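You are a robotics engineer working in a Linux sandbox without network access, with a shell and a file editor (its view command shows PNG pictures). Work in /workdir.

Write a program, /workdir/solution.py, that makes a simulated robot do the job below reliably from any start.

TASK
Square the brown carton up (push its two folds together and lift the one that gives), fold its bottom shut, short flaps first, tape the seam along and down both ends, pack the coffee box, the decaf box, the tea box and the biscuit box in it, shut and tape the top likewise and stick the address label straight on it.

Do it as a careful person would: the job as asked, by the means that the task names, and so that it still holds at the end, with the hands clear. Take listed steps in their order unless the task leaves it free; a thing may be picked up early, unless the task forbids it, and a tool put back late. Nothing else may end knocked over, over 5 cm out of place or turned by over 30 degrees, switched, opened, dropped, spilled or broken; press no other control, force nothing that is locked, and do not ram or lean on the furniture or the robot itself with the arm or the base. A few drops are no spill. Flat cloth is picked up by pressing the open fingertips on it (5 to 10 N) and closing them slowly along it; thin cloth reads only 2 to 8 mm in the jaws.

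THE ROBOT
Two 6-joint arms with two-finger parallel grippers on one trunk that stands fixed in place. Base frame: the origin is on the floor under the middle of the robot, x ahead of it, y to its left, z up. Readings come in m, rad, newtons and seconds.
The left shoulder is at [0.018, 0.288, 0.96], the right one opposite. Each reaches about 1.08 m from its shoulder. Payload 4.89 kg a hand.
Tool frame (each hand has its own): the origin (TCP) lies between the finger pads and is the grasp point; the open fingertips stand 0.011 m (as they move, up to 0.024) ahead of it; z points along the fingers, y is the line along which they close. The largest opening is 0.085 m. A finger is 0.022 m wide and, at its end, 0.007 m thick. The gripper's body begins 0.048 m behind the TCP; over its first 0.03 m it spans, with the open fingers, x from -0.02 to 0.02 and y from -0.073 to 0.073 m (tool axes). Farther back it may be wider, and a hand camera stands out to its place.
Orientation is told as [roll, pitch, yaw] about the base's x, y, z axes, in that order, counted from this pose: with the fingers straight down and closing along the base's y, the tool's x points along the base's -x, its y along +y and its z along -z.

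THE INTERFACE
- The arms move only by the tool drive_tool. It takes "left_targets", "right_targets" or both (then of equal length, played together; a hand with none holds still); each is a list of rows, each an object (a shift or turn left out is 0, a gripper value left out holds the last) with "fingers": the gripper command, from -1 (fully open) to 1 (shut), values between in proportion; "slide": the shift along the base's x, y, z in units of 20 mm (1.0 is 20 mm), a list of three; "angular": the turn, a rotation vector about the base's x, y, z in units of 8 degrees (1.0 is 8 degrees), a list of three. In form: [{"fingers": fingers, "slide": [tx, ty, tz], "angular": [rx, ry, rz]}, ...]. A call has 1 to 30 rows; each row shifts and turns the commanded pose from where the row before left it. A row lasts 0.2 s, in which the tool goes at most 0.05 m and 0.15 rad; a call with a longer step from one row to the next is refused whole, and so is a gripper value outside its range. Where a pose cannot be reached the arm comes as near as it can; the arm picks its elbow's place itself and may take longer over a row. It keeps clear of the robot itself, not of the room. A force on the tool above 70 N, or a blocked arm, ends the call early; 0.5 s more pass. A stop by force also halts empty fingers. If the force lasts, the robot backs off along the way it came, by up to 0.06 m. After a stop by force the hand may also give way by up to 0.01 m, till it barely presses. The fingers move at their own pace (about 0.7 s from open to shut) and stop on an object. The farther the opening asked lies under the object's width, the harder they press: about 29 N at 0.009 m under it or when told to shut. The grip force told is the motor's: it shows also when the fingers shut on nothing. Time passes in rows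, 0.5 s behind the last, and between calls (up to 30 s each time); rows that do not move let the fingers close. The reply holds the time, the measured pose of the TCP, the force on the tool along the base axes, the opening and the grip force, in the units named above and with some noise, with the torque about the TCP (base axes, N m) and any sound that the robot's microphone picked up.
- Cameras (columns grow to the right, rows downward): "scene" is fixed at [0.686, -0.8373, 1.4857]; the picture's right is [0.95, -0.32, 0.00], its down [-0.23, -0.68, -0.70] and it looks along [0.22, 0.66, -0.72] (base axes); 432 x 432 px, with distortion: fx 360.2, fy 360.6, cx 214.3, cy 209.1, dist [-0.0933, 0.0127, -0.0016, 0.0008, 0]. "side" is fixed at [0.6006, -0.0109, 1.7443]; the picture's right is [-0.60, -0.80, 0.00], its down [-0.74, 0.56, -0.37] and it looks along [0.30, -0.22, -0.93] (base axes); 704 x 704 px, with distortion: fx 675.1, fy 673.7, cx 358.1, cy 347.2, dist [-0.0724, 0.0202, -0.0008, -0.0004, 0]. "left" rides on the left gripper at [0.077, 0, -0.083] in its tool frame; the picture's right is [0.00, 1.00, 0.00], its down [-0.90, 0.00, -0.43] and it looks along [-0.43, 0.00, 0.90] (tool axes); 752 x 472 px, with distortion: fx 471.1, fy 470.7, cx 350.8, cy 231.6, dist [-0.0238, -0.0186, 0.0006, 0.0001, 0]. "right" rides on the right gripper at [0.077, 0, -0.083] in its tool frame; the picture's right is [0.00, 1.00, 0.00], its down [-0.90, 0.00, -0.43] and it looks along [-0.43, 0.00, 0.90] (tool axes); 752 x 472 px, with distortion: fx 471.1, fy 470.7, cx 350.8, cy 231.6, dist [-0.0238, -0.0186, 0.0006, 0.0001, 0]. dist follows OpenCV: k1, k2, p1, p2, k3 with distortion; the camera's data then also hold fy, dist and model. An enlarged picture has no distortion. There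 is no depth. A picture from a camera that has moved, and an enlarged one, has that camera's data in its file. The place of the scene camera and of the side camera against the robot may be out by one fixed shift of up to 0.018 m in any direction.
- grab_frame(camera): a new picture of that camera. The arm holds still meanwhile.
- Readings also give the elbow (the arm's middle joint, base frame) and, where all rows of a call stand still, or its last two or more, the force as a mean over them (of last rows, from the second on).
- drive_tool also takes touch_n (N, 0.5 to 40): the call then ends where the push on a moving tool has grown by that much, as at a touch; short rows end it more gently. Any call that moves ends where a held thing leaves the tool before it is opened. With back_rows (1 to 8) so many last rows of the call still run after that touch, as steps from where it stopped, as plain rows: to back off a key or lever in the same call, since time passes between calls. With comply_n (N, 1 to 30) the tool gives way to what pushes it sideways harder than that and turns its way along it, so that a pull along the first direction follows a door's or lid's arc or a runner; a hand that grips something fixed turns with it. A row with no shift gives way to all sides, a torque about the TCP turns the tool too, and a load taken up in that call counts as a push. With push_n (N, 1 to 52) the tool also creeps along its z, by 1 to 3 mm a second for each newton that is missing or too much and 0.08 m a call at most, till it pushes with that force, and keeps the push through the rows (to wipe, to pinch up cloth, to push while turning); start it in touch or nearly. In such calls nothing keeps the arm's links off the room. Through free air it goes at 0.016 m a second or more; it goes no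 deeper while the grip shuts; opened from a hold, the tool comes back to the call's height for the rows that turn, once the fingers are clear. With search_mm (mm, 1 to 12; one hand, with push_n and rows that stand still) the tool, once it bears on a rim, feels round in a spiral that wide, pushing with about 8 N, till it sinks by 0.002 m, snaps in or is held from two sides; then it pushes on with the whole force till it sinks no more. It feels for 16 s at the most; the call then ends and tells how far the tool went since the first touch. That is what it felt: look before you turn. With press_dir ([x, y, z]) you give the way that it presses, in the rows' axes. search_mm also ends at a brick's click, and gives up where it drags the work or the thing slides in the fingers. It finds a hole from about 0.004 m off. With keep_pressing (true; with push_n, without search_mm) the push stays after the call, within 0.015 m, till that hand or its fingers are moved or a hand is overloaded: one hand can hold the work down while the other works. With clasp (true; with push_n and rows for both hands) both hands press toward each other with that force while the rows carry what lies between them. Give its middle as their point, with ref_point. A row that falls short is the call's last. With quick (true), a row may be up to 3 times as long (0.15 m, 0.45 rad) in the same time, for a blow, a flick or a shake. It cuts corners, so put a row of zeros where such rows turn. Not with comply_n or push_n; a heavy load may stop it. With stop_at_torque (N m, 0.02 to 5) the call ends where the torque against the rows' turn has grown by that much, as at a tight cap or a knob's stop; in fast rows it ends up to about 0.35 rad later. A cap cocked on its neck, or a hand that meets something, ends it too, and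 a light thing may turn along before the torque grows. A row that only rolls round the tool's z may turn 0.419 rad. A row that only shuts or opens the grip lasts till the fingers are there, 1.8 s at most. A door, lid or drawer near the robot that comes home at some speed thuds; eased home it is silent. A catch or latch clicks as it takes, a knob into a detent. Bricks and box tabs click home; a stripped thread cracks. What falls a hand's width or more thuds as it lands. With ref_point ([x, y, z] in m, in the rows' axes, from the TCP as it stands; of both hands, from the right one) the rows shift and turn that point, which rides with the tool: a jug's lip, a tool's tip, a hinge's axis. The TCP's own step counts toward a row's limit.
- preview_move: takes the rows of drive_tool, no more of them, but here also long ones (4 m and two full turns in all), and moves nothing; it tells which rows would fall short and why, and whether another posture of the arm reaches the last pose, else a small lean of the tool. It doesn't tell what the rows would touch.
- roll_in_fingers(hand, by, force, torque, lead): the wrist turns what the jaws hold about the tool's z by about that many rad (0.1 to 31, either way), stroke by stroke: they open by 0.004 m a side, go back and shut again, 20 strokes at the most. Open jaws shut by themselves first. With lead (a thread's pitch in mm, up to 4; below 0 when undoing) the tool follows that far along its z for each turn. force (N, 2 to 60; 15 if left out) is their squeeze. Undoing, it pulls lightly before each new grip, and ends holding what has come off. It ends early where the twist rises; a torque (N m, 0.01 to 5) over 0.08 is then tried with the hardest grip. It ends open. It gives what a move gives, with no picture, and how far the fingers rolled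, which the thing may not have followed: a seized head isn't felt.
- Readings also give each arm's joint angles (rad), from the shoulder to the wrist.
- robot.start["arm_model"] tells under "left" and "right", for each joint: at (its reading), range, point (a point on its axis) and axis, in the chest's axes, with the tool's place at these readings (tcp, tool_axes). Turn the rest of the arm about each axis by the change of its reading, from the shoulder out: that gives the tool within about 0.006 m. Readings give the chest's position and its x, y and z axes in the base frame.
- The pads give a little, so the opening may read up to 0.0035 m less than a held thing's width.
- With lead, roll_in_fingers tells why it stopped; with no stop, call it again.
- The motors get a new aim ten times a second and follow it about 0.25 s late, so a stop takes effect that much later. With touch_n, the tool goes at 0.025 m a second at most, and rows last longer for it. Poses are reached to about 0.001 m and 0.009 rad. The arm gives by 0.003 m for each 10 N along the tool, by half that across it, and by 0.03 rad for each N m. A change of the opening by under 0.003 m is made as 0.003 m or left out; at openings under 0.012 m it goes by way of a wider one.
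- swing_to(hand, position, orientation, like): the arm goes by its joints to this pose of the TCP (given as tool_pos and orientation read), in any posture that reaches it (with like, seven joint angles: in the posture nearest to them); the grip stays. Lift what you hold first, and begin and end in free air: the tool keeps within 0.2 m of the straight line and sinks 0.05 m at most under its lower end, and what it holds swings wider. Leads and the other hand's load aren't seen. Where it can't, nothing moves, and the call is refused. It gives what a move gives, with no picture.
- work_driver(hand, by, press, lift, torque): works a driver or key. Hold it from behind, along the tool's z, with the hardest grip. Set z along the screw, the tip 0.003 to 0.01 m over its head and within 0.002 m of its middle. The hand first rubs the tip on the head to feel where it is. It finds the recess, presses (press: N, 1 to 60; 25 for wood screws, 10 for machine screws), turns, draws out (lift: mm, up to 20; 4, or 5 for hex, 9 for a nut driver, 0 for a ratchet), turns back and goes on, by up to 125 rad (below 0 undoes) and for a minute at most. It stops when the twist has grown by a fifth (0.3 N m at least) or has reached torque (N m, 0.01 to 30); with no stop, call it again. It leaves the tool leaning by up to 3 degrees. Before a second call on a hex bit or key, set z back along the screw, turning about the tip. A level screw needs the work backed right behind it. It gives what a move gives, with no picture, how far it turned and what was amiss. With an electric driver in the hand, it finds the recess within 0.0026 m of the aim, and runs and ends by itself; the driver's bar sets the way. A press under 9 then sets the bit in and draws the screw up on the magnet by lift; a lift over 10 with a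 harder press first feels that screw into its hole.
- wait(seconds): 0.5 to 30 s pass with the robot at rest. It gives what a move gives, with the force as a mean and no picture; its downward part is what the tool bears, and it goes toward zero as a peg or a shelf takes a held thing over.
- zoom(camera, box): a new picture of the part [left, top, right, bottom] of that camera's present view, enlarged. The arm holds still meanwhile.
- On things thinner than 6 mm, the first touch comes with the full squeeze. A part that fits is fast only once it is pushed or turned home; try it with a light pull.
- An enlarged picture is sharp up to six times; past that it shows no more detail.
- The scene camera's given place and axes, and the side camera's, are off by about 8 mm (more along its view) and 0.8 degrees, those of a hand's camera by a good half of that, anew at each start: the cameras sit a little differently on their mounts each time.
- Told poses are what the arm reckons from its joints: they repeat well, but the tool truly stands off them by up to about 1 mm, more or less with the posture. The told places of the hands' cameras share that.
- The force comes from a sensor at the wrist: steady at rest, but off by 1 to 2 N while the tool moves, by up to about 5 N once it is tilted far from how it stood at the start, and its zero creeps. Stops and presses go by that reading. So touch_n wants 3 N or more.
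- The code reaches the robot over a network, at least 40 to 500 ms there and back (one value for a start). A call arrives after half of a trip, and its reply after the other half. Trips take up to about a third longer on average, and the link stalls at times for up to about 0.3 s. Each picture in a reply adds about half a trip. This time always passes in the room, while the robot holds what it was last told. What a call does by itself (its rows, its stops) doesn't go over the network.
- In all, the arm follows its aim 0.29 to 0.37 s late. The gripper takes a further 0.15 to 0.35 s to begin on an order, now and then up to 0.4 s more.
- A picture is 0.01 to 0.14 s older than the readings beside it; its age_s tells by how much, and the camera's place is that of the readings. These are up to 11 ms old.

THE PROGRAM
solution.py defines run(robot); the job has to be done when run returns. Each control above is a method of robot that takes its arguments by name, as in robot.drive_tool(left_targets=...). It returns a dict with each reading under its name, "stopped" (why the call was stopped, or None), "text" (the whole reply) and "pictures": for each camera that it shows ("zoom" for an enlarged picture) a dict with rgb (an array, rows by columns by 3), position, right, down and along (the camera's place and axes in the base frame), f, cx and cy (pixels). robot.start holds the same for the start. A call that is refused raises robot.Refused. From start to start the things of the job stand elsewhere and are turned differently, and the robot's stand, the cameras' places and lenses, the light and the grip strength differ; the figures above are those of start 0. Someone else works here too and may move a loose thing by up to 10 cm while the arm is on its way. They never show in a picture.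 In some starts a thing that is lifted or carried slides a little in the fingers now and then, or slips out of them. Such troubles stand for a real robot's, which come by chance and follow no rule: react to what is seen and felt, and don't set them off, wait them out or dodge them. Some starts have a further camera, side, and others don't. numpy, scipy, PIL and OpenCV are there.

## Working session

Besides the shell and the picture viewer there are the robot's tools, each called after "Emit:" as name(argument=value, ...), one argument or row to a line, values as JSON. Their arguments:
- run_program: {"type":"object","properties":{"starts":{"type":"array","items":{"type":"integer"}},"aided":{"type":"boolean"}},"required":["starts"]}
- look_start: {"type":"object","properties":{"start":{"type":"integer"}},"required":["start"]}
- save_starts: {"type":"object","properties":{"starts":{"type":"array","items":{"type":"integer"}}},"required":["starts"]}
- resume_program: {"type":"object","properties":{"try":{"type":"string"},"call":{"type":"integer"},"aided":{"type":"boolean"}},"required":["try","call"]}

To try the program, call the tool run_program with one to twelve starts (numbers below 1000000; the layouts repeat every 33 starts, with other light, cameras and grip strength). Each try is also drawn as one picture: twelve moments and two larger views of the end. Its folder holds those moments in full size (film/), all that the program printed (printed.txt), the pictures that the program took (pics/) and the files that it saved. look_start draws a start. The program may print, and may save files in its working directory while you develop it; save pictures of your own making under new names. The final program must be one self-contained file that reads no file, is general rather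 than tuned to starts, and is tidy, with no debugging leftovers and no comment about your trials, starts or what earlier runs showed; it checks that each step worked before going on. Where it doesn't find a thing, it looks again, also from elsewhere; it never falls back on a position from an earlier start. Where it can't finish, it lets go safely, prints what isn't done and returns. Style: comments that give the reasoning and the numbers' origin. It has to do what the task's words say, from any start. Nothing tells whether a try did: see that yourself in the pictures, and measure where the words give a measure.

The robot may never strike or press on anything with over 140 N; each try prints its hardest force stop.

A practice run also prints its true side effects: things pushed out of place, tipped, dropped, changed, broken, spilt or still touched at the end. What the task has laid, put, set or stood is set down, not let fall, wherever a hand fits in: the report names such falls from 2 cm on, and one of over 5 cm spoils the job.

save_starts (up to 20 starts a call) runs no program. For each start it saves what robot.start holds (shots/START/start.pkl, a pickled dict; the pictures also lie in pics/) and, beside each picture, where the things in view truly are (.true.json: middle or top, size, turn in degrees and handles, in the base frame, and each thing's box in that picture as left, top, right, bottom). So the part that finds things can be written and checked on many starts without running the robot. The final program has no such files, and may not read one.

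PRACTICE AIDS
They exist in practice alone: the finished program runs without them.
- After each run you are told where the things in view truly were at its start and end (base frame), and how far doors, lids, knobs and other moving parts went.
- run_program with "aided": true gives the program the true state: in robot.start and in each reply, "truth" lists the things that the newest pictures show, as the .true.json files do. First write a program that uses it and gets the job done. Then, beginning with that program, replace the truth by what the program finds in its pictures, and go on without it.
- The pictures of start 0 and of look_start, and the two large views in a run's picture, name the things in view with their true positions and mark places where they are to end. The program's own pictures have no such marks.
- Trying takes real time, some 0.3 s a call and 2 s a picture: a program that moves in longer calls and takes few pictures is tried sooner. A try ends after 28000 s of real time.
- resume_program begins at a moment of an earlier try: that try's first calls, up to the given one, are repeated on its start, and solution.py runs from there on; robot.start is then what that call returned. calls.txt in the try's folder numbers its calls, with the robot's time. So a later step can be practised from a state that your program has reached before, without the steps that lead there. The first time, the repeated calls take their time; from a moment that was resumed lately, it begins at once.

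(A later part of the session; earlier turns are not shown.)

View /workdir/m.png

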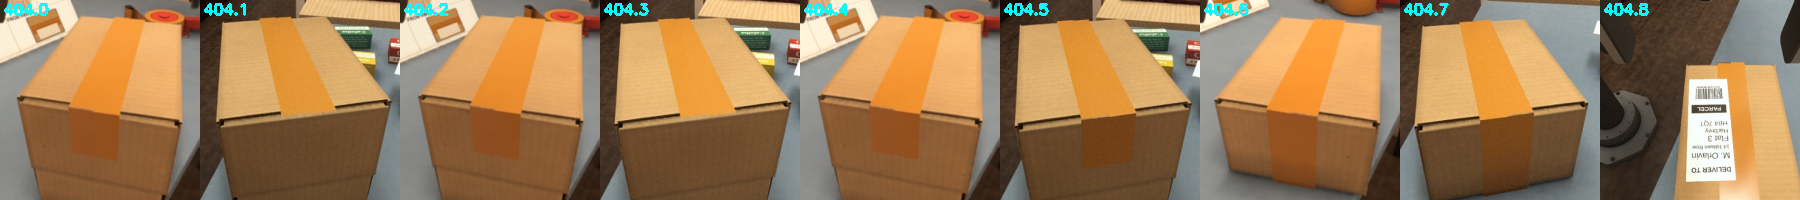

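```bash
cd /workdir && sed -n '132,160p;192,218p;250,280p;466,492p' runs/063_start404/log.txt | cut -c1-215
```

```text
[109] t316 take_gun>grip_gun:1651 R[750 -675 772]e[-0 0 -0]F[1 -1 0]w50.4
[110] t317 take>grip:336 R[750 -675 773]e[-0 0 0]F[1 -2 1]w22.0
[111] t323 seal>take_gun:1668 R[659 -624 895]e[-1 0 0]F[1 -1 -3]w22.0T[22 46 27]
[112] t330 lay_tape>travel:1007 R[746 -356 1033]e[-1 1 0]F[1 -2 -3]w22.0T[17 34 42]
[113] t332 lay_tape>travel:1007 R[739 -325 1055]e[-1 1 0]F[1 -2 -3]w22.0T[9 35 41]
[114] t334 look>travel:1007 L[676 -171 1150]e[-0 -0 0]F[-1 -1 0]w84.8 R[740 -325 1055]e[-1 1 0]F[0 -2 -3]w22.0T[8 39 28]
[115] PIC left see_gun>look:1031
   gun_grasp True (array([ 1.875, -1.   ,  2.   ]), 0.8124502897262573)
[116] t337 hold_seam>travel:1007 L[644 -83 1016]e[0 0 -1]F[0 -2 0]w64.0 R[740 -325 1054]e[-1 1 -0]F[1 -2 -2]w22.0T[9 41 34]
[117] t339 lay_tape>hold_seam:1620 L[644 -84 942]e[0 -0 5]F[-0 -1 11]w66.8 R[739 -324 1055]e[-1 1 0]F[1 -2 -2]w22.0T[8 41 36]
[118] t341 hold_seam>bear:352 L[644 -84 937]e[1 -1 7]F[-0 -2 15]w68.4 R[739 -324 1055]e[-1 1 0]F[0 -2 -2]w22.0T[8 41 32]
[119] t343 hold_seam>bear:352 L[644 -84 936]e[0 -0 10]F[-1 -2 21]w70.0 R[739 -324 1055]e[-1 1 0]F[1 -2 -3]w22.0T[9 39 34]
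[120] t345 lay_tape>drive:1786 L[644 -84 936]e[0 -0 10]F[-1 -2 20]w70.0 R[726 -293 1053]e[-1 0 0]F[0 -2 -3]w22.0T[12 34 34]
[121] t347 press>bear:352 L[644 -83 936]e[-0 0 10]F[-2 -1 21]w70.0 R[719 -272 1052]e[-0 -0 -0]F[2 -6 -2]w22.0T[-41 15 47]
[122] t349 press>bear:352 L[644 -83 936]e[-0 1 10]F[-3 1 20]w70.4 R[718 -271 1053]e[-1 -0 0]F[2 -7 -3]w22.0T[-47 13 42]
[123] t350 press>bear:352 L[644 -83 936]e[-0 1 10]F[-3 0 20]w70.4 R[717 -270 1053]e[-1 -1 1]F[2 -8 -2]w22.4T[-51 15 29]
[124] t353 lay_tape>drive:1786 L[644 -84 937]e[1 -1 11]F[1 -4 21]w69.6 R[695 -216 1106]e[-1 1 1]F[1 -5 2]w22.0T[-40 12 45] >> heard: rip
[125] t355 press>bear:352 L[645 -84 937]e[1 -1 11]F[0 -4 21]w69.2 R[692 -210 1105]e[-1 1 2]F[2 -4 5]w22.4T[-40 1 58]
[126] t357 lay_tape>drive:1786 L[645 -84 937]e[1 -1 11]F[0 -4 20]w69.2 R[676 -169 1105]e[-1 1 2]F[2 -4 5]w22.4T[-31 2 47] >> heard: rip
[127] t359 seal>lay_tape:1823 L[643 -84 961]e[-0 -0 -5]F[-0 -1 0]w64.0 R[676 -169 1105]e[-1 1 3]F[1 -3 0]w22.0T[-5 27 44] >> stopped in row 4 (left hand): the held thing left the tool; 
[128] t360 lay_tape>_press_aga:375 R[676 -170 1105]e[-1 0 3]F[-0 -2 6]w22.0T[-12 18 33]
[129] t361 seal>lay_tape:1823 L[644 -83 966]e[0 0 0]F[-0 -1 -1]w64.0 R[676 -170 1105]e[-1 0 3]F[-1 -2 8]w22.0T[-26 9 34]
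[130] t366 lay_tape>travel:1007 L[721 -59 980]e[0 0 1]F[-5 -3 0]w0.0 R[676 -170 1105]e[-0 0 3]F[-0 -2 7]w22.0T[-29 10 35]
[131] t369 lay_tape>bear:352 L[722 -58 939]e[1 1 9]F[-7 -1 18]w0.0 R[676 -170 1105]e[-0 1 2]F[1 -2 6]w22.0T[-27 -3 42]
[132] t371 lay_tape>bear:352 L[722 -58 939]e[1 1 10]F[-8 2 22]w0.0 R[676 -170 1105]e[-0 1 2]F[2 -2 6]w22.0T[-27 -5 41]
[133] t372 lay_tape>drive:1786 L[722 -58 939]e[1 1 10]F[-8 1 22]w0.0 R[676 -170 1105]e[-0 1 2]F[2 -2 6]w22.0T[-25 -4 44]
[134] t373 press>bear:352 L[722 -58 939]e[1 1 10]F[-8 2 22]w0.0 R[676 -170 1105]e[-0 1 2]F[2 -2 6]w22.0T[-29 0 44]
[135] t376 lay_tape>drive:1786 L[722 -58 939]e[1 1 10]F[-7 1 22]w0.0 R[645 -97 1104]e[-1 -1 2]F[1 -4 5]w22.0T[-41 -4 47] >> heard: rip, rip
[136] t378 press>bear:352 L[722 -58 939]e[1 1 10]F[-7 2 22]w0.0 R[645 -97 1104]e[-1 -0 2]F[1 -4 5]w22.0T[-38 -6 49]
[163] t453 take>grip:336 R[751 -670 773]e[0 0 0]F[1 -2 1]w22.0
[164] t459 seal>take_gun:1668 R[660 -619 895]e[-0 0 -0]F[2 -1 -3]w22.0T[21 46 22]
[165] t466 lay_tape>travel:1007 R[747 -354 1033]e[0 1 0]F[2 -2 -4]w22.0T[20 31 40]
[166] t467 lay_tape>travel:1007 R[741 -324 1055]e[1 -0 1]F[1 -3 -3]w22.0T[9 37 46]
[167] t470 look>travel:1007 L[675 -170 1150]e[-1 -0 -0]F[-1 -1 0]w85.3 R[740 -324 1055]e[0 0 0]F[1 -3 -3]w22.0T[11 32 45]
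[168] PIC left see_gun>look:1031
   gun_grasp True (array([-2.  , -2.25, 10.5 ]), 0.807445764541626)
[169] t472 hold_seam>travel:1007 L[644 -82 1016]e[0 1 -0]F[-0 -1 -1]w64.3 R[740 -324 1054]e[0 0 -0]F[1 -3 -3]w22.0T[12 33 44]
[170] t475 lay_tape>hold_seam:1620 L[644 -82 939]e[-0 0 3]F[-0 -2 5]w64.3 R[740 -324 1055]e[0 0 0]F[1 -3 -4]w22.0T[11 32 42]
[171] t477 hold_seam>bear:352 L[644 -82 938]e[0 -0 9]F[-2 -1 17]w67.2 R[740 -324 1055]e[0 0 1]F[1 -3 -3]w22.0T[11 34 47]
[172] t478 hold_seam>bear:352 L[644 -83 938]e[0 -0 11]F[-2 -1 21]w68.4 R[740 -324 1055]e[0 0 1]F[1 -3 -3]w22.0T[12 32 45]
[173] t480 lay_tape>drive:1786 L[644 -82 938]e[0 -0 11]F[-1 -1 21]w68.4 R[728 -290 1057]e[-0 0 1]F[2 -2 -3]w22.0T[19 29 33]
[174] t483 press>bear:352 L[644 -82 937]e[0 -0 10]F[-2 0 21]w68.8 R[720 -270 1057]e[-0 -1 1]F[2 -6 -3]w22.0T[-37 8 31]
[175] t485 press>bear:352 L[644 -82 937]e[0 -0 10]F[-2 1 21]w68.8 R[719 -269 1057]e[0 -1 1]F[3 -8 -2]w22.4T[-42 1 34]
[176] t487 lay_tape>drive:1786 L[644 -83 937]e[1 -0 10]F[-1 -0 21]w68.4 R[696 -215 1109]e[-1 0 1]F[2 -4 1]w22.0T[-22 7 47] >> heard: rip
[177] t489 press>bear:352 L[644 -83 937]e[1 -0 10]F[-1 -0 20]w68.4 R[694 -209 1108]e[-0 -0 2]F[2 -5 4]w22.4T[-41 -9 61]
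[178] t491 lay_tape>drive:1786 L[644 -83 937]e[0 -0 10]F[-1 -0 20]w68.4 R[677 -168 1108]e[-0 0 2]F[1 -3 3]w22.4T[-30 3 39] >> heard: rip
[179] t493 seal>lay_tape:1823 L[643 -82 963]e[-1 0 -4]F[-1 -1 -0]w64.3 R[678 -168 1109]e[-0 0 3]F[1 -2 -1]w22.0T[1 15 34] >> stopped in row 4 (left hand): the held thing left the tool; 
[180] t494 lay_tape>_press_aga:375 R[678 -168 1109]e[-0 -0 3]F[1 -3 6]w22.0T[-39 -1 39]
[181] t495 seal>lay_tape:1823 L[644 -82 967]e[-0 0 -0]F[0 -1 0]w64.3 R[677 -168 1109]e[-0 -0 3]F[1 -2 7]w22.0T[-36 -1 37]
[182] t500 lay_tape>travel:1007 L[721 -58 979]e[-0 0 -0]F[-4 -2 1]w0.0 R[677 -168 1109]e[-0 -0 3]F[1 -2 7]w22.4T[-36 2 35]
[183] t503 lay_tape>bear:352 L[722 -58 939]e[0 1 9]F[-6 -1 20]w0.0 R[677 -168 1109]e[-1 -0 2]F[1 -2 6]w22.4T[-30 -10 38]
[184] t505 lay_tape>bear:352 L[722 -58 939]e[1 1 10]F[-8 1 22]w0.0 R[677 -168 1109]e[-1 -0 2]F[1 -2 6]w22.4T[-30 -13 38]
[185] t506 lay_tape>drive:1786 L[722 -58 939]e[1 1 10]F[-8 1 22]w0.0 R[677 -168 1109]e[-1 -0 2]F[1 -2 6]w22.0T[-30 -15 38]
[186] t508 press>bear:352 L[722 -58 939]e[1 1 10]F[-8 1 22]w0.0 R[677 -168 1109]e[-1 -0 2]F[1 -2 6]w22.0T[-31 -12 39]
[187] t510 lay_tape>drive:1786 L[722 -58 939]e[1 1 10]F[-5 -0 23]w0.0 R[646 -95 1108]e[-1 -1 2]F[2 -3 4]w22.4T[-38 -1 42] >> heard: rip, rip
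[188] t512 press>bear:352 L[722 -58 939]e[1 1 10]F[-5 0 22]w0.0 R[646 -94 1108]e[-1 -0 2]F[2 -4 4]w22.4T[-33 0 48]
[215] t587 take_gun>grip_gun:1651 R[752 -670 773]e[-0 0 0]F[0 -1 0]w50.4
[216] t588 take>grip:336 R[752 -670 773]e[0 -0 0]F[0 -1 1]w22.0
[217] t594 seal>take_gun:1668 R[661 -619 895]e[1 -0 0]F[1 -1 -4]w22.0T[26 35 15]
[218] t601 lay_tape>travel:1007 R[747 -355 1032]e[1 -0 -0]F[1 -3 -4]w22.0T[22 29 42]
[219] t602 lay_tape>travel:1007 R[740 -324 1055]e[0 -0 0]F[1 -3 -3]w22.0T[12 36 43]
[220] t605 look>travel:1007 L[675 -170 1150]e[-1 0 0]F[-1 -1 0]w85.3 R[740 -324 1054]e[0 -0 -0]F[1 -3 -3]w22.0T[12 36 48]
[221] PIC left see_gun>look:1031
   gun_grasp True (array([ 0.875, -1.375,  6.25 ]), 0.8120746612548828)
[222] t608 hold_seam>travel:1007 L[644 -82 1017]e[-0 -0 0]F[0 -1 -0]w64.3 R[740 -324 1054]e[0 -0 -0]F[1 -3 -3]w22.0T[13 32 45]
[223] t610 lay_tape>hold_seam:1620 L[643 -82 939]e[-0 0 3]F[-0 -1 5]w64.8 R[740 -324 1055]e[0 -0 0]F[1 -3 -4]w22.0T[14 31 48]
[224] t612 hold_seam>bear:352 L[644 -82 938]e[-0 -0 8]F[-0 -1 16]w67.7 R[740 -324 1055]e[0 -0 0]F[1 -3 -3]w22.0T[14 32 45]
[225] t614 hold_seam>bear:352 L[644 -82 937]e[-0 -0 11]F[-1 -1 20]w68.8 R[740 -324 1055]e[-0 -0 0]F[1 -3 -4]w22.0T[15 29 46]
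[226] t615 hold_seam>bear:352 L[644 -82 938]e[-0 -0 13]F[-1 -0 22]w69.2 R[740 -324 1055]e[-0 -0 0]F[1 -3 -3]w22.0T[13 31 46]
[227] t617 lay_tape>drive:1786 L[644 -82 938]e[0 -0 13]F[-2 -1 22]w69.2 R[728 -292 1054]e[-0 -0 0]F[1 -3 -3]w22.0T[16 35 42]
[228] t620 press>bear:352 L[644 -82 937]e[0 0 12]F[-2 0 22]w69.6 R[720 -272 1054]e[0 -1 1]F[2 -6 -3]w22.0T[-38 8 31]
[229] t621 press>bear:352 L[644 -82 937]e[0 0 12]F[-2 1 23]w69.6 R[718 -268 1054]e[0 -1 1]F[2 -8 -2]w22.4T[-49 7 23]
[230] t623 press>bear:352 L[644 -81 937]e[-0 1 12]F[-3 2 22]w69.6 R[718 -268 1055]e[0 -2 1]F[2 -8 -2]w22.4T[-51 5 24]
[231] t625 lay_tape>drive:1786 L[644 -82 937]e[0 -0 12]F[-0 -2 22]w69.2 R[696 -214 1107]e[-0 -0 2]F[1 -4 2]w22.0T[-26 17 48] >> heard: rip, rip
[232] t627 press>bear:352 L[644 -82 937]e[0 -0 12]F[-1 -1 22]w69.2 R[693 -208 1106]e[0 -0 2]F[1 -4 4]w22.0T[-32 8 48]
[233] t629 lay_tape>drive:1786 L[644 -82 937]e[0 -0 12]F[-0 -2 22]w69.2 R[675 -167 1106]e[-1 0 2]F[1 -3 4]w22.0T[-26 3 39] >> heard: rip
[234] t631 seal>lay_tape:1823 L[643 -82 962]e[-1 -0 -3]F[-1 -2 -1]w64.3 R[675 -167 1106]e[-1 0 2]F[0 -3 0]w22.0T[1 17 36] >> stopped in row 4 (left hand): the held thing left the tool; 
[235] t632 lay_tape>_press_aga:375 R[676 -167 1106]e[0 -0 3]F[0 -3 5]w22.0T[-23 10 38]
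[236] t633 seal>lay_tape:1823 L[644 -82 965]e[0 -0 0]F[-1 -1 0]w64.3 R[676 -167 1106]e[0 -0 3]F[0 -3 5]w22.0T[-21 5 38]
[237] t638 lay_tape>travel:1007 L[721 -58 980]e[0 1 1]F[-4 -2 0]w0.0 R[676 -167 1106]e[0 -0 3]F[-0 -3 4]w22.0T[-18 -2 33]
[238] t642 lay_tape>bear:352 L[721 -58 939]e[-0 1 9]F[-7 -1 20]w0.0 R[676 -167 1106]e[0 0 3]F[1 -2 4]w22.0T[-16 -1 42]
[239] t643 lay_tape>drive:1786 L[721 -58 939]e[-0 1 9]F[-7 -2 20]w0.0 R[676 -167 1106]e[-0 0 3]F[1 -3 4]w22.0T[-17 -1 42]
[240] t644 press>bear:352 L[721 -58 939]e[-0 1 9]F[-7 -2 20]w0.0 R[676 -167 1106]e[-0 0 3]F[1 -3 4]w22.0T[-16 -4 42]
[241] t646 press>bear:352 L[721 -58 939]e[-0 1 9]F[-6 -2 20]w0.0 R[676 -167 1106]e[-0 0 3]F[0 -2 6]w22.0T[-24 9 37]
[242] t649 lay_tape>drive:1786 L[721 -57 939]e[0 1 9]F[-6 -2 20]w0.0 R[645 -94 1105]e[-1 -0 3]F[1 -4 4]w22.0T[-28 -5 38] >> heard: rip, rip
[243] t650 press>bear:352 L[721 -57 939]e[0 1 9]F[-6 -2 20]w0.0 R[645 -93 1105]e[-1 0 3]F[1 -4 4]w22.4T[-28 3 37]
[244] t652 press>bear:352 L[721 -57 939]e[0 1 9]F[-6 -2 20]w0.0 R[645 -93 1105]e[-1 -0 3]F[0 -3 6]w22.4T[-28 0 38]
[391] t1086 take>grip:336 R[750 -670 772]e[0 0 -0]F[0 -1 1]w22.0
[392] t1092 seal>take_gun:1668 R[660 -619 895]e[0 0 -0]F[2 -2 -4]w22.0T[36 30 31]
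[393] t1099 lay_tape>travel:1007 R[740 -367 967]e[-0 0 -0]F[1 -2 -4]w22.0T[26 19 39]
[394] t1101 lay_tape>travel:1007 R[733 -338 983]e[0 -0 -0]F[1 -3 -4]w22.0T[17 21 45]
[395] t1103 look>travel:1007 L[676 -180 1079]e[-0 0 1]F[-0 -1 1]w85.3 R[732 -338 983]e[-0 -0 0]F[0 -3 -4]w22.0T[17 25 40]
[396] PIC left see_gun>look:1031
   gun_grasp True (array([ 3.125, -1.125,  2.   ]), 0.8105130791664124)
[397] t1106 hold_seam>travel:1007 L[648 -91 945]e[-0 1 -0]F[0 -2 1]w64.0 R[732 -338 983]e[-0 -0 0]F[0 -3 -3]w22.0T[15 27 41]
[398] t1108 lay_tape>hold_seam:1620 L[650 -92 871]e[1 -0 6]F[1 -2 12]w66.8 R[732 -338 983]e[-0 -0 0]F[1 -3 -4]w22.0T[16 27 44]
[399] t1110 hold_seam>bear:352 L[650 -92 864]e[1 -1 6]F[2 -4 13]w67.2 R[732 -338 983]e[-0 -0 0]F[0 -3 -4]w22.0T[15 26 44]
[400] t1112 hold_seam>bear:352 L[649 -92 862]e[1 -1 9]F[1 -4 20]w69.2 R[732 -338 983]e[-0 -0 0]F[0 -3 -4]w22.0T[16 25 41]
[401] t1113 hold_seam>bear:352 L[649 -92 862]e[1 -1 11]F[0 -3 23]w70.4 R[732 -338 984]e[-1 0 1]F[0 -3 -3]w22.0T[15 28 42]
[402] t1115 lay_tape>drive:1786 L[649 -93 862]e[0 -1 11]F[0 -3 23]w70.8 R[721 -305 980]e[-1 -0 0]F[1 -2 -4]w22.0T[19 25 40]
[403] t1118 press>bear:352 L[649 -93 862]e[0 -1 11]F[0 -3 23]w70.8 R[714 -285 980]e[-1 -1 1]F[2 -6 -4]w22.0T[-30 10 49]
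[404] t1119 press>bear:352 L[649 -93 862]e[0 -1 11]F[-0 -3 23]w70.8 R[713 -282 980]e[-0 -1 1]F[2 -7 -4]w22.4T[-40 0 48]
[405] t1121 press>bear:352 L[649 -93 862]e[0 -1 11]F[-0 -3 23]w70.8 R[712 -281 981]e[-1 -1 1]F[2 -7 -5]w22.4T[-41 -7 44]
[406] t1122 press>bear:352 L[649 -93 862]e[0 -1 11]F[0 -3 23]w70.8 R[712 -280 981]e[0 -2 1]F[1 -8 -3]w22.4T[-48 4 33]
[407] t1125 lay_tape>drive:1786 L[649 -93 862]e[0 -1 11]F[0 -3 23]w70.8 R[693 -225 1032]e[-0 0 1]F[1 -3 -3]w22.0T[23 32 51] >> heard: rip, rip
[408] t1127 press>bear:352 L[649 -93 862]e[0 -1 11]F[0 -4 23]w70.8 R[691 -219 1032]e[-1 0 2]F[1 -4 -1]w22.0T[3 15 55]
[409] t1128 press>bear:352 L[649 -93 862]e[0 -1 11]F[1 -4 22]w70.8 R[691 -218 1031]e[-1 1 3]F[1 -2 6]w22.0T[-8 11 50]
[410] t1130 lay_tape>drive:1786 L[649 -93 862]e[0 -1 11]F[1 -4 22]w70.8 R[676 -178 1030]e[-1 -1 3]F[2 -4 3]w22.0T[-26 2 52] >> heard: rip
[411] t1132 seal>lay_tape:1823 L[648 -91 885]e[-1 0 -5]F[-0 -1 1]w64.3 R[676 -178 1030]e[-0 -1 3]F[1 -4 -1]w22.0T[6 15 53] >> stopped in row 4 (left hand): the held thing left the tool; 
[412] t1134 lay_tape>_press_aga:375 R[676 -177 1030]e[-0 0 3]F[1 -4 4]w22.0T[-19 5 51]
[413] t1135 seal>lay_tape:1823 L[649 -91 891]e[0 0 0]F[0 -1 2]w64.3 R[677 -177 1030]e[-0 0 3]F[1 -4 4]w22.0T[-20 10 54]
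[414] t1140 lay_tape>travel:1007 L[728 -72 908]e[0 -1 0]F[-4 -2 0]w0.0 R[677 -177 1030]e[-0 0 3]F[1 -3 5]w22.0T[-14 4 49]
[415] t1144 lay_tape>bear:352 L[727 -72 866]e[-0 0 7]F[-7 -0 15]w0.0 R[676 -177 1030]e[-0 0 3]F[2 -3 4]w22.0T[-13 -4 53]
[416] t1145 lay_tape>bear:352 L[727 -71 865]e[-0 0 9]F[-9 0 22]w0.0 R[676 -177 1030]e[-0 0 3]F[2 -3 3]w22.0T[-16 1 55]
```

```bash
cd /workdir && ls && cmp solution.py final_v8.py && echo same && wc -l src/*.py && grep -n "def " src/d_job.py
```

```text
__pycache__
dev
final_v7.py
final_v8.py
m.png
m2.png
m_scene.png
m_side.png
m_top.png
pics
runs
shots
solution.py
src
src_v1
src_v2
src_v3
src_v4
src_v5
src_v6
src_v7
src_v8
start0
same
   169 src/a_geometry.py
   298 src/b_arms.py
   436 src/c_eyes.py
  1117 src/d_job.py
  2020 total
11:def end_axes(hand, tilt, roll=0.0):
16:def edge_at(point, axes, opening):
21:def pinch_axes(hand, pitch):
26:def flat_block(place):
30:def gun_blocks(place):
37:def is_free(hand, pose, blocks, room=0.0, load=None):
42:def gun_balls(grasp):
53:    def block(self):
57:    def tumbled(self):
66:    def __init__(self, robot):
82:    def obstacles(self, *but):
95:    def travel(self, hand, pose, room=0.02, **how):
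106:    def rest(self, hand):
111:    def above(self, hand, pose, height):
116:    def snap(self, hand):
120:    def look(self, hand, eye, target, spin=0.0):
132:    def overview(self, shift=0.0):
137:    def survey(self):
159:    def take_stock(self, pictures):
174:    def views(self, picture, point):
180:    def find_label(self):
193:    def find_gun(self):
208:    def find_box(self, name, pictures, grounds):
222:    def search_box(self, name, point):
226:        def views():
243:    def see_carton(self, *shapes):
259:    def inside(self):
262:    def in_carton(self, box):
265:    def box_grasps(self, name, upright=False, box=None, spare=0.0):
291:    def take_box(self, name, hand, upright=False):
322:    def set_down(self, pose, opening, force=3.5, lowest=0.05):
331:    def free_places(self, length, width, near, keep_clear=(), but=None):
342:    def parking(self, carried, keep_clear):
360:    def move_box(self, name, keep_clear):
372:    def park_box(self, keep_clear):
382:    def drag_box(self, name):
400:    def clear(self, zones):
411:    def work_zone(self):
417:    def seat(self):
421:    def lies_well(self, box):
430:    def put_in(self):
445:    def pack(self):
465:    def choose_spot(self):
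476:    def bring_flat(self):
510:    def open_up(self):
521:        def fingers(hand, y, z, tilt):
524:        def backstop(y, tilt):  # the fingers' outer corners stay on the bench as they tilt
527:        def swung(angle, radius):
567:    def square(self):
586:    def clasp(self, goal, turn=0):
595:        def hands(share, gap, lift):
601:        def drive(*poses, **how):
616:    def tip_over(self, before, after):
624:    def settle(self):
635:    def fold_short_flaps(self, most):
639:        def on_flap(hand, angle, radius=0.058, tilt=None, gap=0.0):
654:        def astride(y, height):  # beyond the seam, where the near flap does not reach
668:    def fold_long_flap(self, hand, side, y, axes):
675:        def on_edge(angle, radius, lift=0.0):
690:    def fold(self, most):
711:    def hold_seam(self):
725:    def gun_way(self, place, grasp):
744:    def grip_gun(self, pose, balls, way_home):
755:    def take_gun(self):
768:    def topple_gun(self, lie):
776:        def room(side):
788:    def end_grasps(self):
795:    def slide_gun_home(self):
809:    def lift_gun_home(self, upturned):
832:    def put_gun_back(self):
840:    def restore_gun(self):
849:    def see_gun(self):
860:    def lay_tape(self):
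871:        def roller(y, z, facing, trail, force=0.0, off=0.0):
881:        def drive(*poses, step=0.008, settle=False):
886:        def press(y, z, facing, trail, force, give):
907:        def corner():  # the roller goes wide round the second one, so that it is sure to be off the top
935:    def taped(self):
942:    def seal(self, most):
958:    def label_grasp(self, carton):
969:    def slide_aside(self):
980:    def take_label(self):
1000:    def see_label(self, hand, guess, parts):
1006:    def stick_label(self):
1014:        def holding(place, y, z, pitch, opening=0.0):
1017:        def over(y, z, opening=0.03):
1020:        def dab(ys, opening):  # rubbing would drag the carton along
1052:    def prepare(self):
1056:    def steps(self):
1064:    def let_go(self):
1081:    def recover(self):
1090:    def attempt(self, name, step):
1098:    def carry_out(self, name, step):
1107:    def work(self):
1116:def run(robot):
```

```bash
cd /workdir && sed -n 770,1010p src/d_job.py
```

```text
        Its roll is 48 mm wide and its weight lies about 55 mm up, so it tips at 24 degrees: after 35 mm
        of a push 85 mm up. From that high, the bench's friction keeps it from sliding instead.
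        """
        place, hub, plate = self.gun, gun_parts(lie)[1].mean(axis=0), np.sign(GUN_LIES[lie][0])

        def room(side):
            landing = Block(place, (0.05, side * 0.08 - 0.05, 0), (0.23, side * 0.08 + 0.05, 0)).foot()
            on_bench = (self.bench.place.local(place.at(0.08, side * 0.08)) - self.bench.low)[:2].min() - 0.03
            return min(0, on_bench, *(block.gap(landing) / 4 for block in self.obstacles("gun", "bench", "sheet")))

        side = max((plate, -plate), key=room)
        tips = [place.at(hub[0], side * y, z) for y, z in ((-0.045, 0.17), (-0.045, 0.085), (0.022, 0.085), (0, 0.17))]
        axes = leaning_to_reach(RIGHT, tips, rot(Z, wrap(place.yaw, 180)) @ DOWN, 0.0)
        self.travel(RIGHT, tip_at(tips[0], axes, 0.0), room=0.1)
        self.arms.follow({RIGHT: [tip_at(tip, axes, 0.0) for tip in tips[1:3]]}, step=0.005, touch=10)
        self.arms.go(RIGHT, tip_at(tips[3], axes, 0.0), step=0.015)

    def end_grasps(self):
        """Poses in the gun's axes that take its handle's end where it lies now, the most upright first."""
        around = self.obstacles("gun", "sheet") + gun_blocks(self.gun)[1:]  # where it lies flat, the sheet does not stand
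        grasps = [Pose(GUN_END, rot(X, tilt) @ rot(Y, pitch) @ rot(Z, spin) @ DOWN, 0.06)
                  for tilt in (0, 12, -12, 24, -24) for pitch in (0, -15, 15, -30, 30, -45, 45) for spin in (0, 180)]
        return [grasp for grasp in grasps if is_free(RIGHT, self.gun.pose(grasp), around)]

    def slide_gun_home(self):
        """Draw the gun home along the bench, where it cannot fall again. Tells whether there was a free way."""
        around = self.obstacles("gun", "sheet")
        ways = [[self.gun.toward(self.gun_home, share, share ** late) for share in np.linspace(0, 1, 13)] for late in (1, 3, 0.4)]
        ways = [way for way in ways if all(block.gap(part.foot()) > 0 for place in way[2:-1]
                                           for part in gun_blocks(place) for block in around[1:])]
        for grasp, way in itertools.product(self.end_grasps(), ways):
            poses = [place.pose(grasp._replace(w=0.0)) for place in way]
            if all(is_free(RIGHT, pose, around) for pose in poses):
                if self.grip_gun(self.gun.pose(grasp), rod((0, 0, 0), (0, 0, 0), 0.015), poses):
                    self.put_gun_back()
                return True
        return False

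    def lift_gun_home(self, upturned):
        """Lay a gun that lies upside down, or hemmed in, on its plate at home.

        Taken by the end of its handle, it swings down between the pads as it is lifted. It is
        then set on its nose, leaning to the side that is to lie below, and lowered about that.
        """
        around, length = self.obstacles("gun", "sheet"), GUN_NOSE[0] + ROLLER_RADIUS - GUN_END[0]
        steps = [(0, length + 0.03, 0), (0.7 * length, length + 0.02, 65)] + [
            (length * (1 - cos(angle)), length * sin(angle), min(65, 30 + angle)) for angle in span(72, 0, 6)]
        for grasp, turn in itertools.product(self.end_grasps(), (0, 15, -15)):
            axes = rot(Z, 0 if (grasp.R[1, 1] < 0) == upturned else 180) @ DOWN
            way = [self.gun_home.shifted(turn=turn).pose(Pose(GUN_END + vec(x, 0, z), rot(Y, -ahead) @ axes, 0.0)) for x, z, ahead in steps]
            if all(is_free(RIGHT, pose, around) for pose in way):
                break
        else:
            raise Trouble("the tape gun is out of reach")
        pose = self.gun.pose(grasp)
        if self.grip_gun(pose, rod((0, 0, 0.06), (0, 0, length - 0.06), 0.07), way):
            back = unit((SHOULDER[RIGHT] - pose.p) * (1, 1, 0))
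            lifted = [moved(self.arms.aim[RIGHT], Z * (length + 0.03) + back * drawn) for drawn in span(0, 0.4, 0.02)]
            self.arms.go(RIGHT, next((each for each in lifted if in_reach(RIGHT, each)), lifted[-1]), step=0.015)
            self.put_gun_back()

    def put_gun_back(self):
        self.travel(RIGHT, self.way_home[0], step=0.03)
        self.arms.follow({RIGHT: [moved(pose, Z * 0.01) for pose in self.way_home[1:]]}, step=0.025)
        # A drooping nose lands first; the bench turns the gun level again in the fingers with under 6 N.
        self.set_down(self.way_home[-1], 0.05, force=9)
        self.gun = self.gun_home
        self.arms.shift(RIGHT, Z * 0.07, step=0.02)

    def restore_gun(self):
        """Find the gun where it has fallen, which is somewhat ahead of the fingers, and bring it home."""
        x, y, _ = self.arms.lost_at
        self.gun, self.carried = Place((x + 0.05, y, self.eyes.height), 0), None
        for _ in range(4):
            self.find_gun()
            if self.gun.near(self.gun_home, 0.04, 20) or not self.slide_gun_home():
                return

    def see_gun(self):
        """How the gun sits in the fingers: while it hangs level, its weight can turn it in them."""
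        grip = Place(self.arms.aim[RIGHT].p, self.carton.yaw)
        self.arms.pressing[RIGHT] = self.arms.aim[RIGHT]
        for across in (0, -0.04):
            picture = self.look(LEFT, grip.at(across, 0.28, 0.1), grip.origin, grip.yaw - 90)
            grasp = self.eyes.gun_grasp(picture, self.arms.pose(RIGHT))
            if grasp and np.linalg.norm(rotvec(grasp.R @ DOWN)) < math.radians(20):
                return grasp
        raise Trouble("the tape gun does not sit well in the fingers")

    def lay_tape(self):
        """One strip up the right end, along the seam and down the left end.

        The tape sticks from about 4 N on, while 0.9 N m about the grip prises the jaws open. So the
        gun points at each face as squarely as the wrist allows, though always with its roller
        trailing: a leading roller catches on the carton's edge.
        """
        arms, top, end = self.arms, self.shape.middle + HALF_SHUT, HALF_LONG + CARD
        felt = np.zeros(3)  # how far the faces lie from where they seemed, in the carton's axes
        soft = 0.0009       # what the wrist gives, at the roller, for each newton across the gun

        def roller(y, z, facing, trail, force=0.0, off=0.0):
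            """The pose that presses the roller on a point whose surface faces that far from up."""
            normal = vec(0, sin(facing), cos(facing))
            nose, side = vec(0, -sin(trail), -cos(trail)), vec(0, -cos(trail), sin(trail))
            gun = np.c_[nose, side, np.cross(nose, side)]
            lever = gun @ (GUN_ROLLER - grasp.p)
            across = normal - unit(lever) * (normal @ unit(lever))
            centre = vec(0, y, top + z) + felt + normal * (ROLLER_RADIUS + off)
            return self.carton.pose(Pose(centre - lever - force * (GIVE * normal + soft * across), gun @ grasp.R, 0.0))

        def drive(*poses, step=0.008, settle=False):
            """Gives the force at the end."""
            arms.follow({RIGHT: list(poses)}, step=step, turn=5, settle=settle)
            return arms.force(RIGHT)

        def press(y, z, facing, trail, force, give):
            inward = -vec(0, sin(facing), cos(facing))
            felt[:] += inward * arms.bear(RIGHT, roller(y, z, facing, trail, force), self.carton.axes @ inward, force, zero, give)

        grasp = Pose(GUN_GRIP, DOWN)
        self.travel(RIGHT, roller(-end, -0.05, -90, 13, off=0.05), step=0.03, turn=5)
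        grasp = self.see_gun()
        self.hold_seam()
        arms.heard.clear()
        zero = drive(roller(-end, -0.05, -90, 13, off=0.015), step=0.015, settle=True)
        press(-end, -0.05, -90, 13, 5.8, GIVE + soft)
        # The corner is a step: the short flap's crease lies 7.5 mm under the long flaps' top.
        drive(roller(-end, -0.014, -90, 13, 5.8), roller(-end, -0.0075, -85, 14, 4), roller(-end, -0.0075, -70, 16, 3),
              *(roller(-HALF_LONG, 0, *turn) for turn in ((-60, 18, 2), (-40, 22, 2), (-20, 26, 3), (0, 28, 5))), step=0.02)
        press(-0.104, 0, 0, 28, 8, 0.0005)
        drive(roller(-0.06, 0, 0, 28, 8))
        if "rip" not in arms.heard:
            raise Trouble("no tape comes off the roll")

        steep = next((trail for trail in (70, 68) if in_reach(RIGHT, roller(end, -0.055, 90, trail, 6), 0)), 66)

        def corner():  # the roller goes wide round the second one, so that it is sure to be off the top
            return [roller(HALF_LONG, 0, 0, 34, 6), roller(HALF_LONG, 0, 25, 46, 3), roller(HALF_LONG, 0, 55, 58, off=0.003),
                    roller(end, -0.004, 80, 66, off=0.006), roller(end, -0.014, 90, steep, off=0.006)]

        # The tape now holds the flaps. The left hand leaves the seam for the far left corner,
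        # where it leans so that its arm leaves the most room for the right one.
        passing = np.vstack([balls for pose in corner()
                             for balls in (arm_balls(RIGHT, pose) + (0, 0, 0, ARM_MARGIN), placed(gun_balls(grasp), pose.p, pose.R))])
        holds = [self.carton.pose(tip_at(vec(0.066, y, top + 0.007), lean(toward, 60, -158), 0.0))
                 for y in (0.07, 0.088) for toward in np.arange(45, 66, 2.5)]
        hold = max(holds, key=lambda pose: (in_reach(LEFT, moved(pose, Z * 0.04), 0.006),
                                            min(0.03, ball_gap(arm_balls(LEFT, pose), passing))))
        arms.pressing[RIGHT] = arms.aim[RIGHT]
        arms.shift(LEFT, Z * 0.04, step=0.012)
        self.travel(LEFT, moved(hold, Z * 0.04))
        arms.bear(LEFT, moved(hold, -Z * 0.009), -Z, 22, arms.force(LEFT))

        for y in (-0.06, 0.02, 0.1):
            drive(roller(y, 0, 0, 28, 8))
            press(y, 0, 0, 28, 8, 0.0005)
        zero = drive(*corner(), settle=True)
        press(end, -0.014, 90, steep, 6, 0.0007)
        drive(roller(end, -0.055, 90, steep, 6), step=0.005)
        # As the gun is drawn away, the tape parts at the last point pressed.
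        drive(roller(end, -0.055, 90, 66, off=0.015), roller(end, -0.05, 90, 30, off=0.045),
              roller(end, 0.06, 90, 22, off=0.06), roller(0, 0.06, 0, 20), step=0.015)
        arms.shift(LEFT, Z * 0.04, step=0.015)

    def taped(self):
        top = self.shape.middle + HALF_SHUT
        pictures = [self.look(hand, self.carton.at(-0.05, SIDE[hand] * 0.3, top + 0.16), self.carton.at(0, SIDE[hand] * 0.08, top + 0.02),
                              self.carton.yaw - SIDE[hand] * 78) for hand in HANDS]
        found = self.eyes.carton(pictures, self.bench.place.origin, self.carton, [Shape(self.shape.kind, 90, 90, 90, 90)])
        return bool(found) and self.eyes.taped(pictures, found[0], top)

    def seal(self, most):
        """Fold the upper flaps and tape them. A strip that has a gap is covered with a whole one."""
        kind = self.shape.kind
        while not (self.strips[kind] and self.taped()):
            self.fold(most)
            if self.strips[kind] == 3:
                if self.shape.near < 90:
                    raise Trouble("the tape does not hold the flaps")
                return print("The tape holds the flaps, but is not seen to run from end to end.")
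            self.take_gun()
            self.lay_tape()
            self.strips[kind] += 1
            self.put_gun_back()

    # ------------------------------------------------------------ the label

    def label_grasp(self, carton):
        """A hand and its pose that pinch the label's overhang from the front with the carton at a place, or None."""
        around = self.obstacles("feeder", "carton") + self.shape.blocks(carton)
        for pitch, hand in itertools.product((25, 32, 39), HANDS):
            axes = pinch_axes(hand, pitch)
            pose = self.label.pose(tip_at(vec(PINCHED - LABEL_LONG / 2, 0, LABEL_HEIGHT), axes, 0.0))._replace(w=0.03)
            if in_reach(hand, moved(pose, Z * 0.1)) and all(is_free(hand, moved(pose, -self.label.axes[:, 0] * back), around, 0.01)
                                                            for back in (0, 0.04)):
                return hand, pose
        return None

    def slide_aside(self):
        """Move the shut carton along the bench's edge until it no longer stands before the label."""
        for shift in sorted(np.arange(-0.24, 0.3, 0.02), key=abs):
            goal = Place(self.carton.origin + Y * shift, self.carton.yaw)
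            fingers = centred_block(goal, 0.16, 0.4, 0.1).foot()
            if (self.label_grasp(goal) and min(block.gap(fingers) for block in gun_blocks(self.gun)) > 0
                    and all(in_reach(hand, goal.pose(edge_at(vec(0, SIDE[hand] * y, 0.08), end_axes(hand, 33, -38), 0.0)))
                            for hand in HANDS for y in (HALF_LONG, HALF_LONG + 0.055))):
                return self.clasp(goal)
        raise Trouble("the label cannot be reached")

    def take_label(self):
        arms = self.arms
        for _ in range(5):
            self.find_label()
            if self.label_grasp(self.carton) is None:
                self.slide_aside()
                self.see_carton()
                continue
            hand, pose = self.label_grasp(self.carton)
            ahead = self.label.axes[:, 0]
            self.travel(hand, moved(pose, Z * 0.03 - ahead * 0.04), room=0.1)
            # The label bends about the feeder's edge, 13 mm beyond the fingertips: they are to point at it.
            pinch = moved(pose, -Z * 0.013 * pose.R[2, 2] / (pose.R[:, 2] @ ahead))
            arms.follow({hand: [moved(pose, -ahead * 0.04), pose, pinch]}, step=0.008)
            arms.grip(hand, 0.0)
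            arms.follow({hand: [moved(pinch._replace(w=0.0), Z * up - ahead * back) for up, back in ((0.03, 0.005), (0.125, 0.02))]},
                        step=0.008)
            return hand
        raise Trouble("the label could not be picked up")

    def see_label(self, hand, guess, parts):
        """The label on or over the carton, seen along its middle line, where its bend does not mislead."""
        top = 2 * HALF_SHUT
        return self.eyes.label(self.look(hand, guess.at(0, SIDE[hand] * 0.13, top + 0.26), guess.at(0, -SIDE[hand] * 0.03, top),
                                         guess.yaw - SIDE[hand] * 90), guess, parts)

    def stick_label(self):
        """Lower the label on the near flap, drooping end first, and press it on from the middle outward."""
        arms, top, half = self.arms, 2 * HALF_SHUT, LABEL_WIDE / 2
        self.see_carton()
        hand = self.take_label()
```

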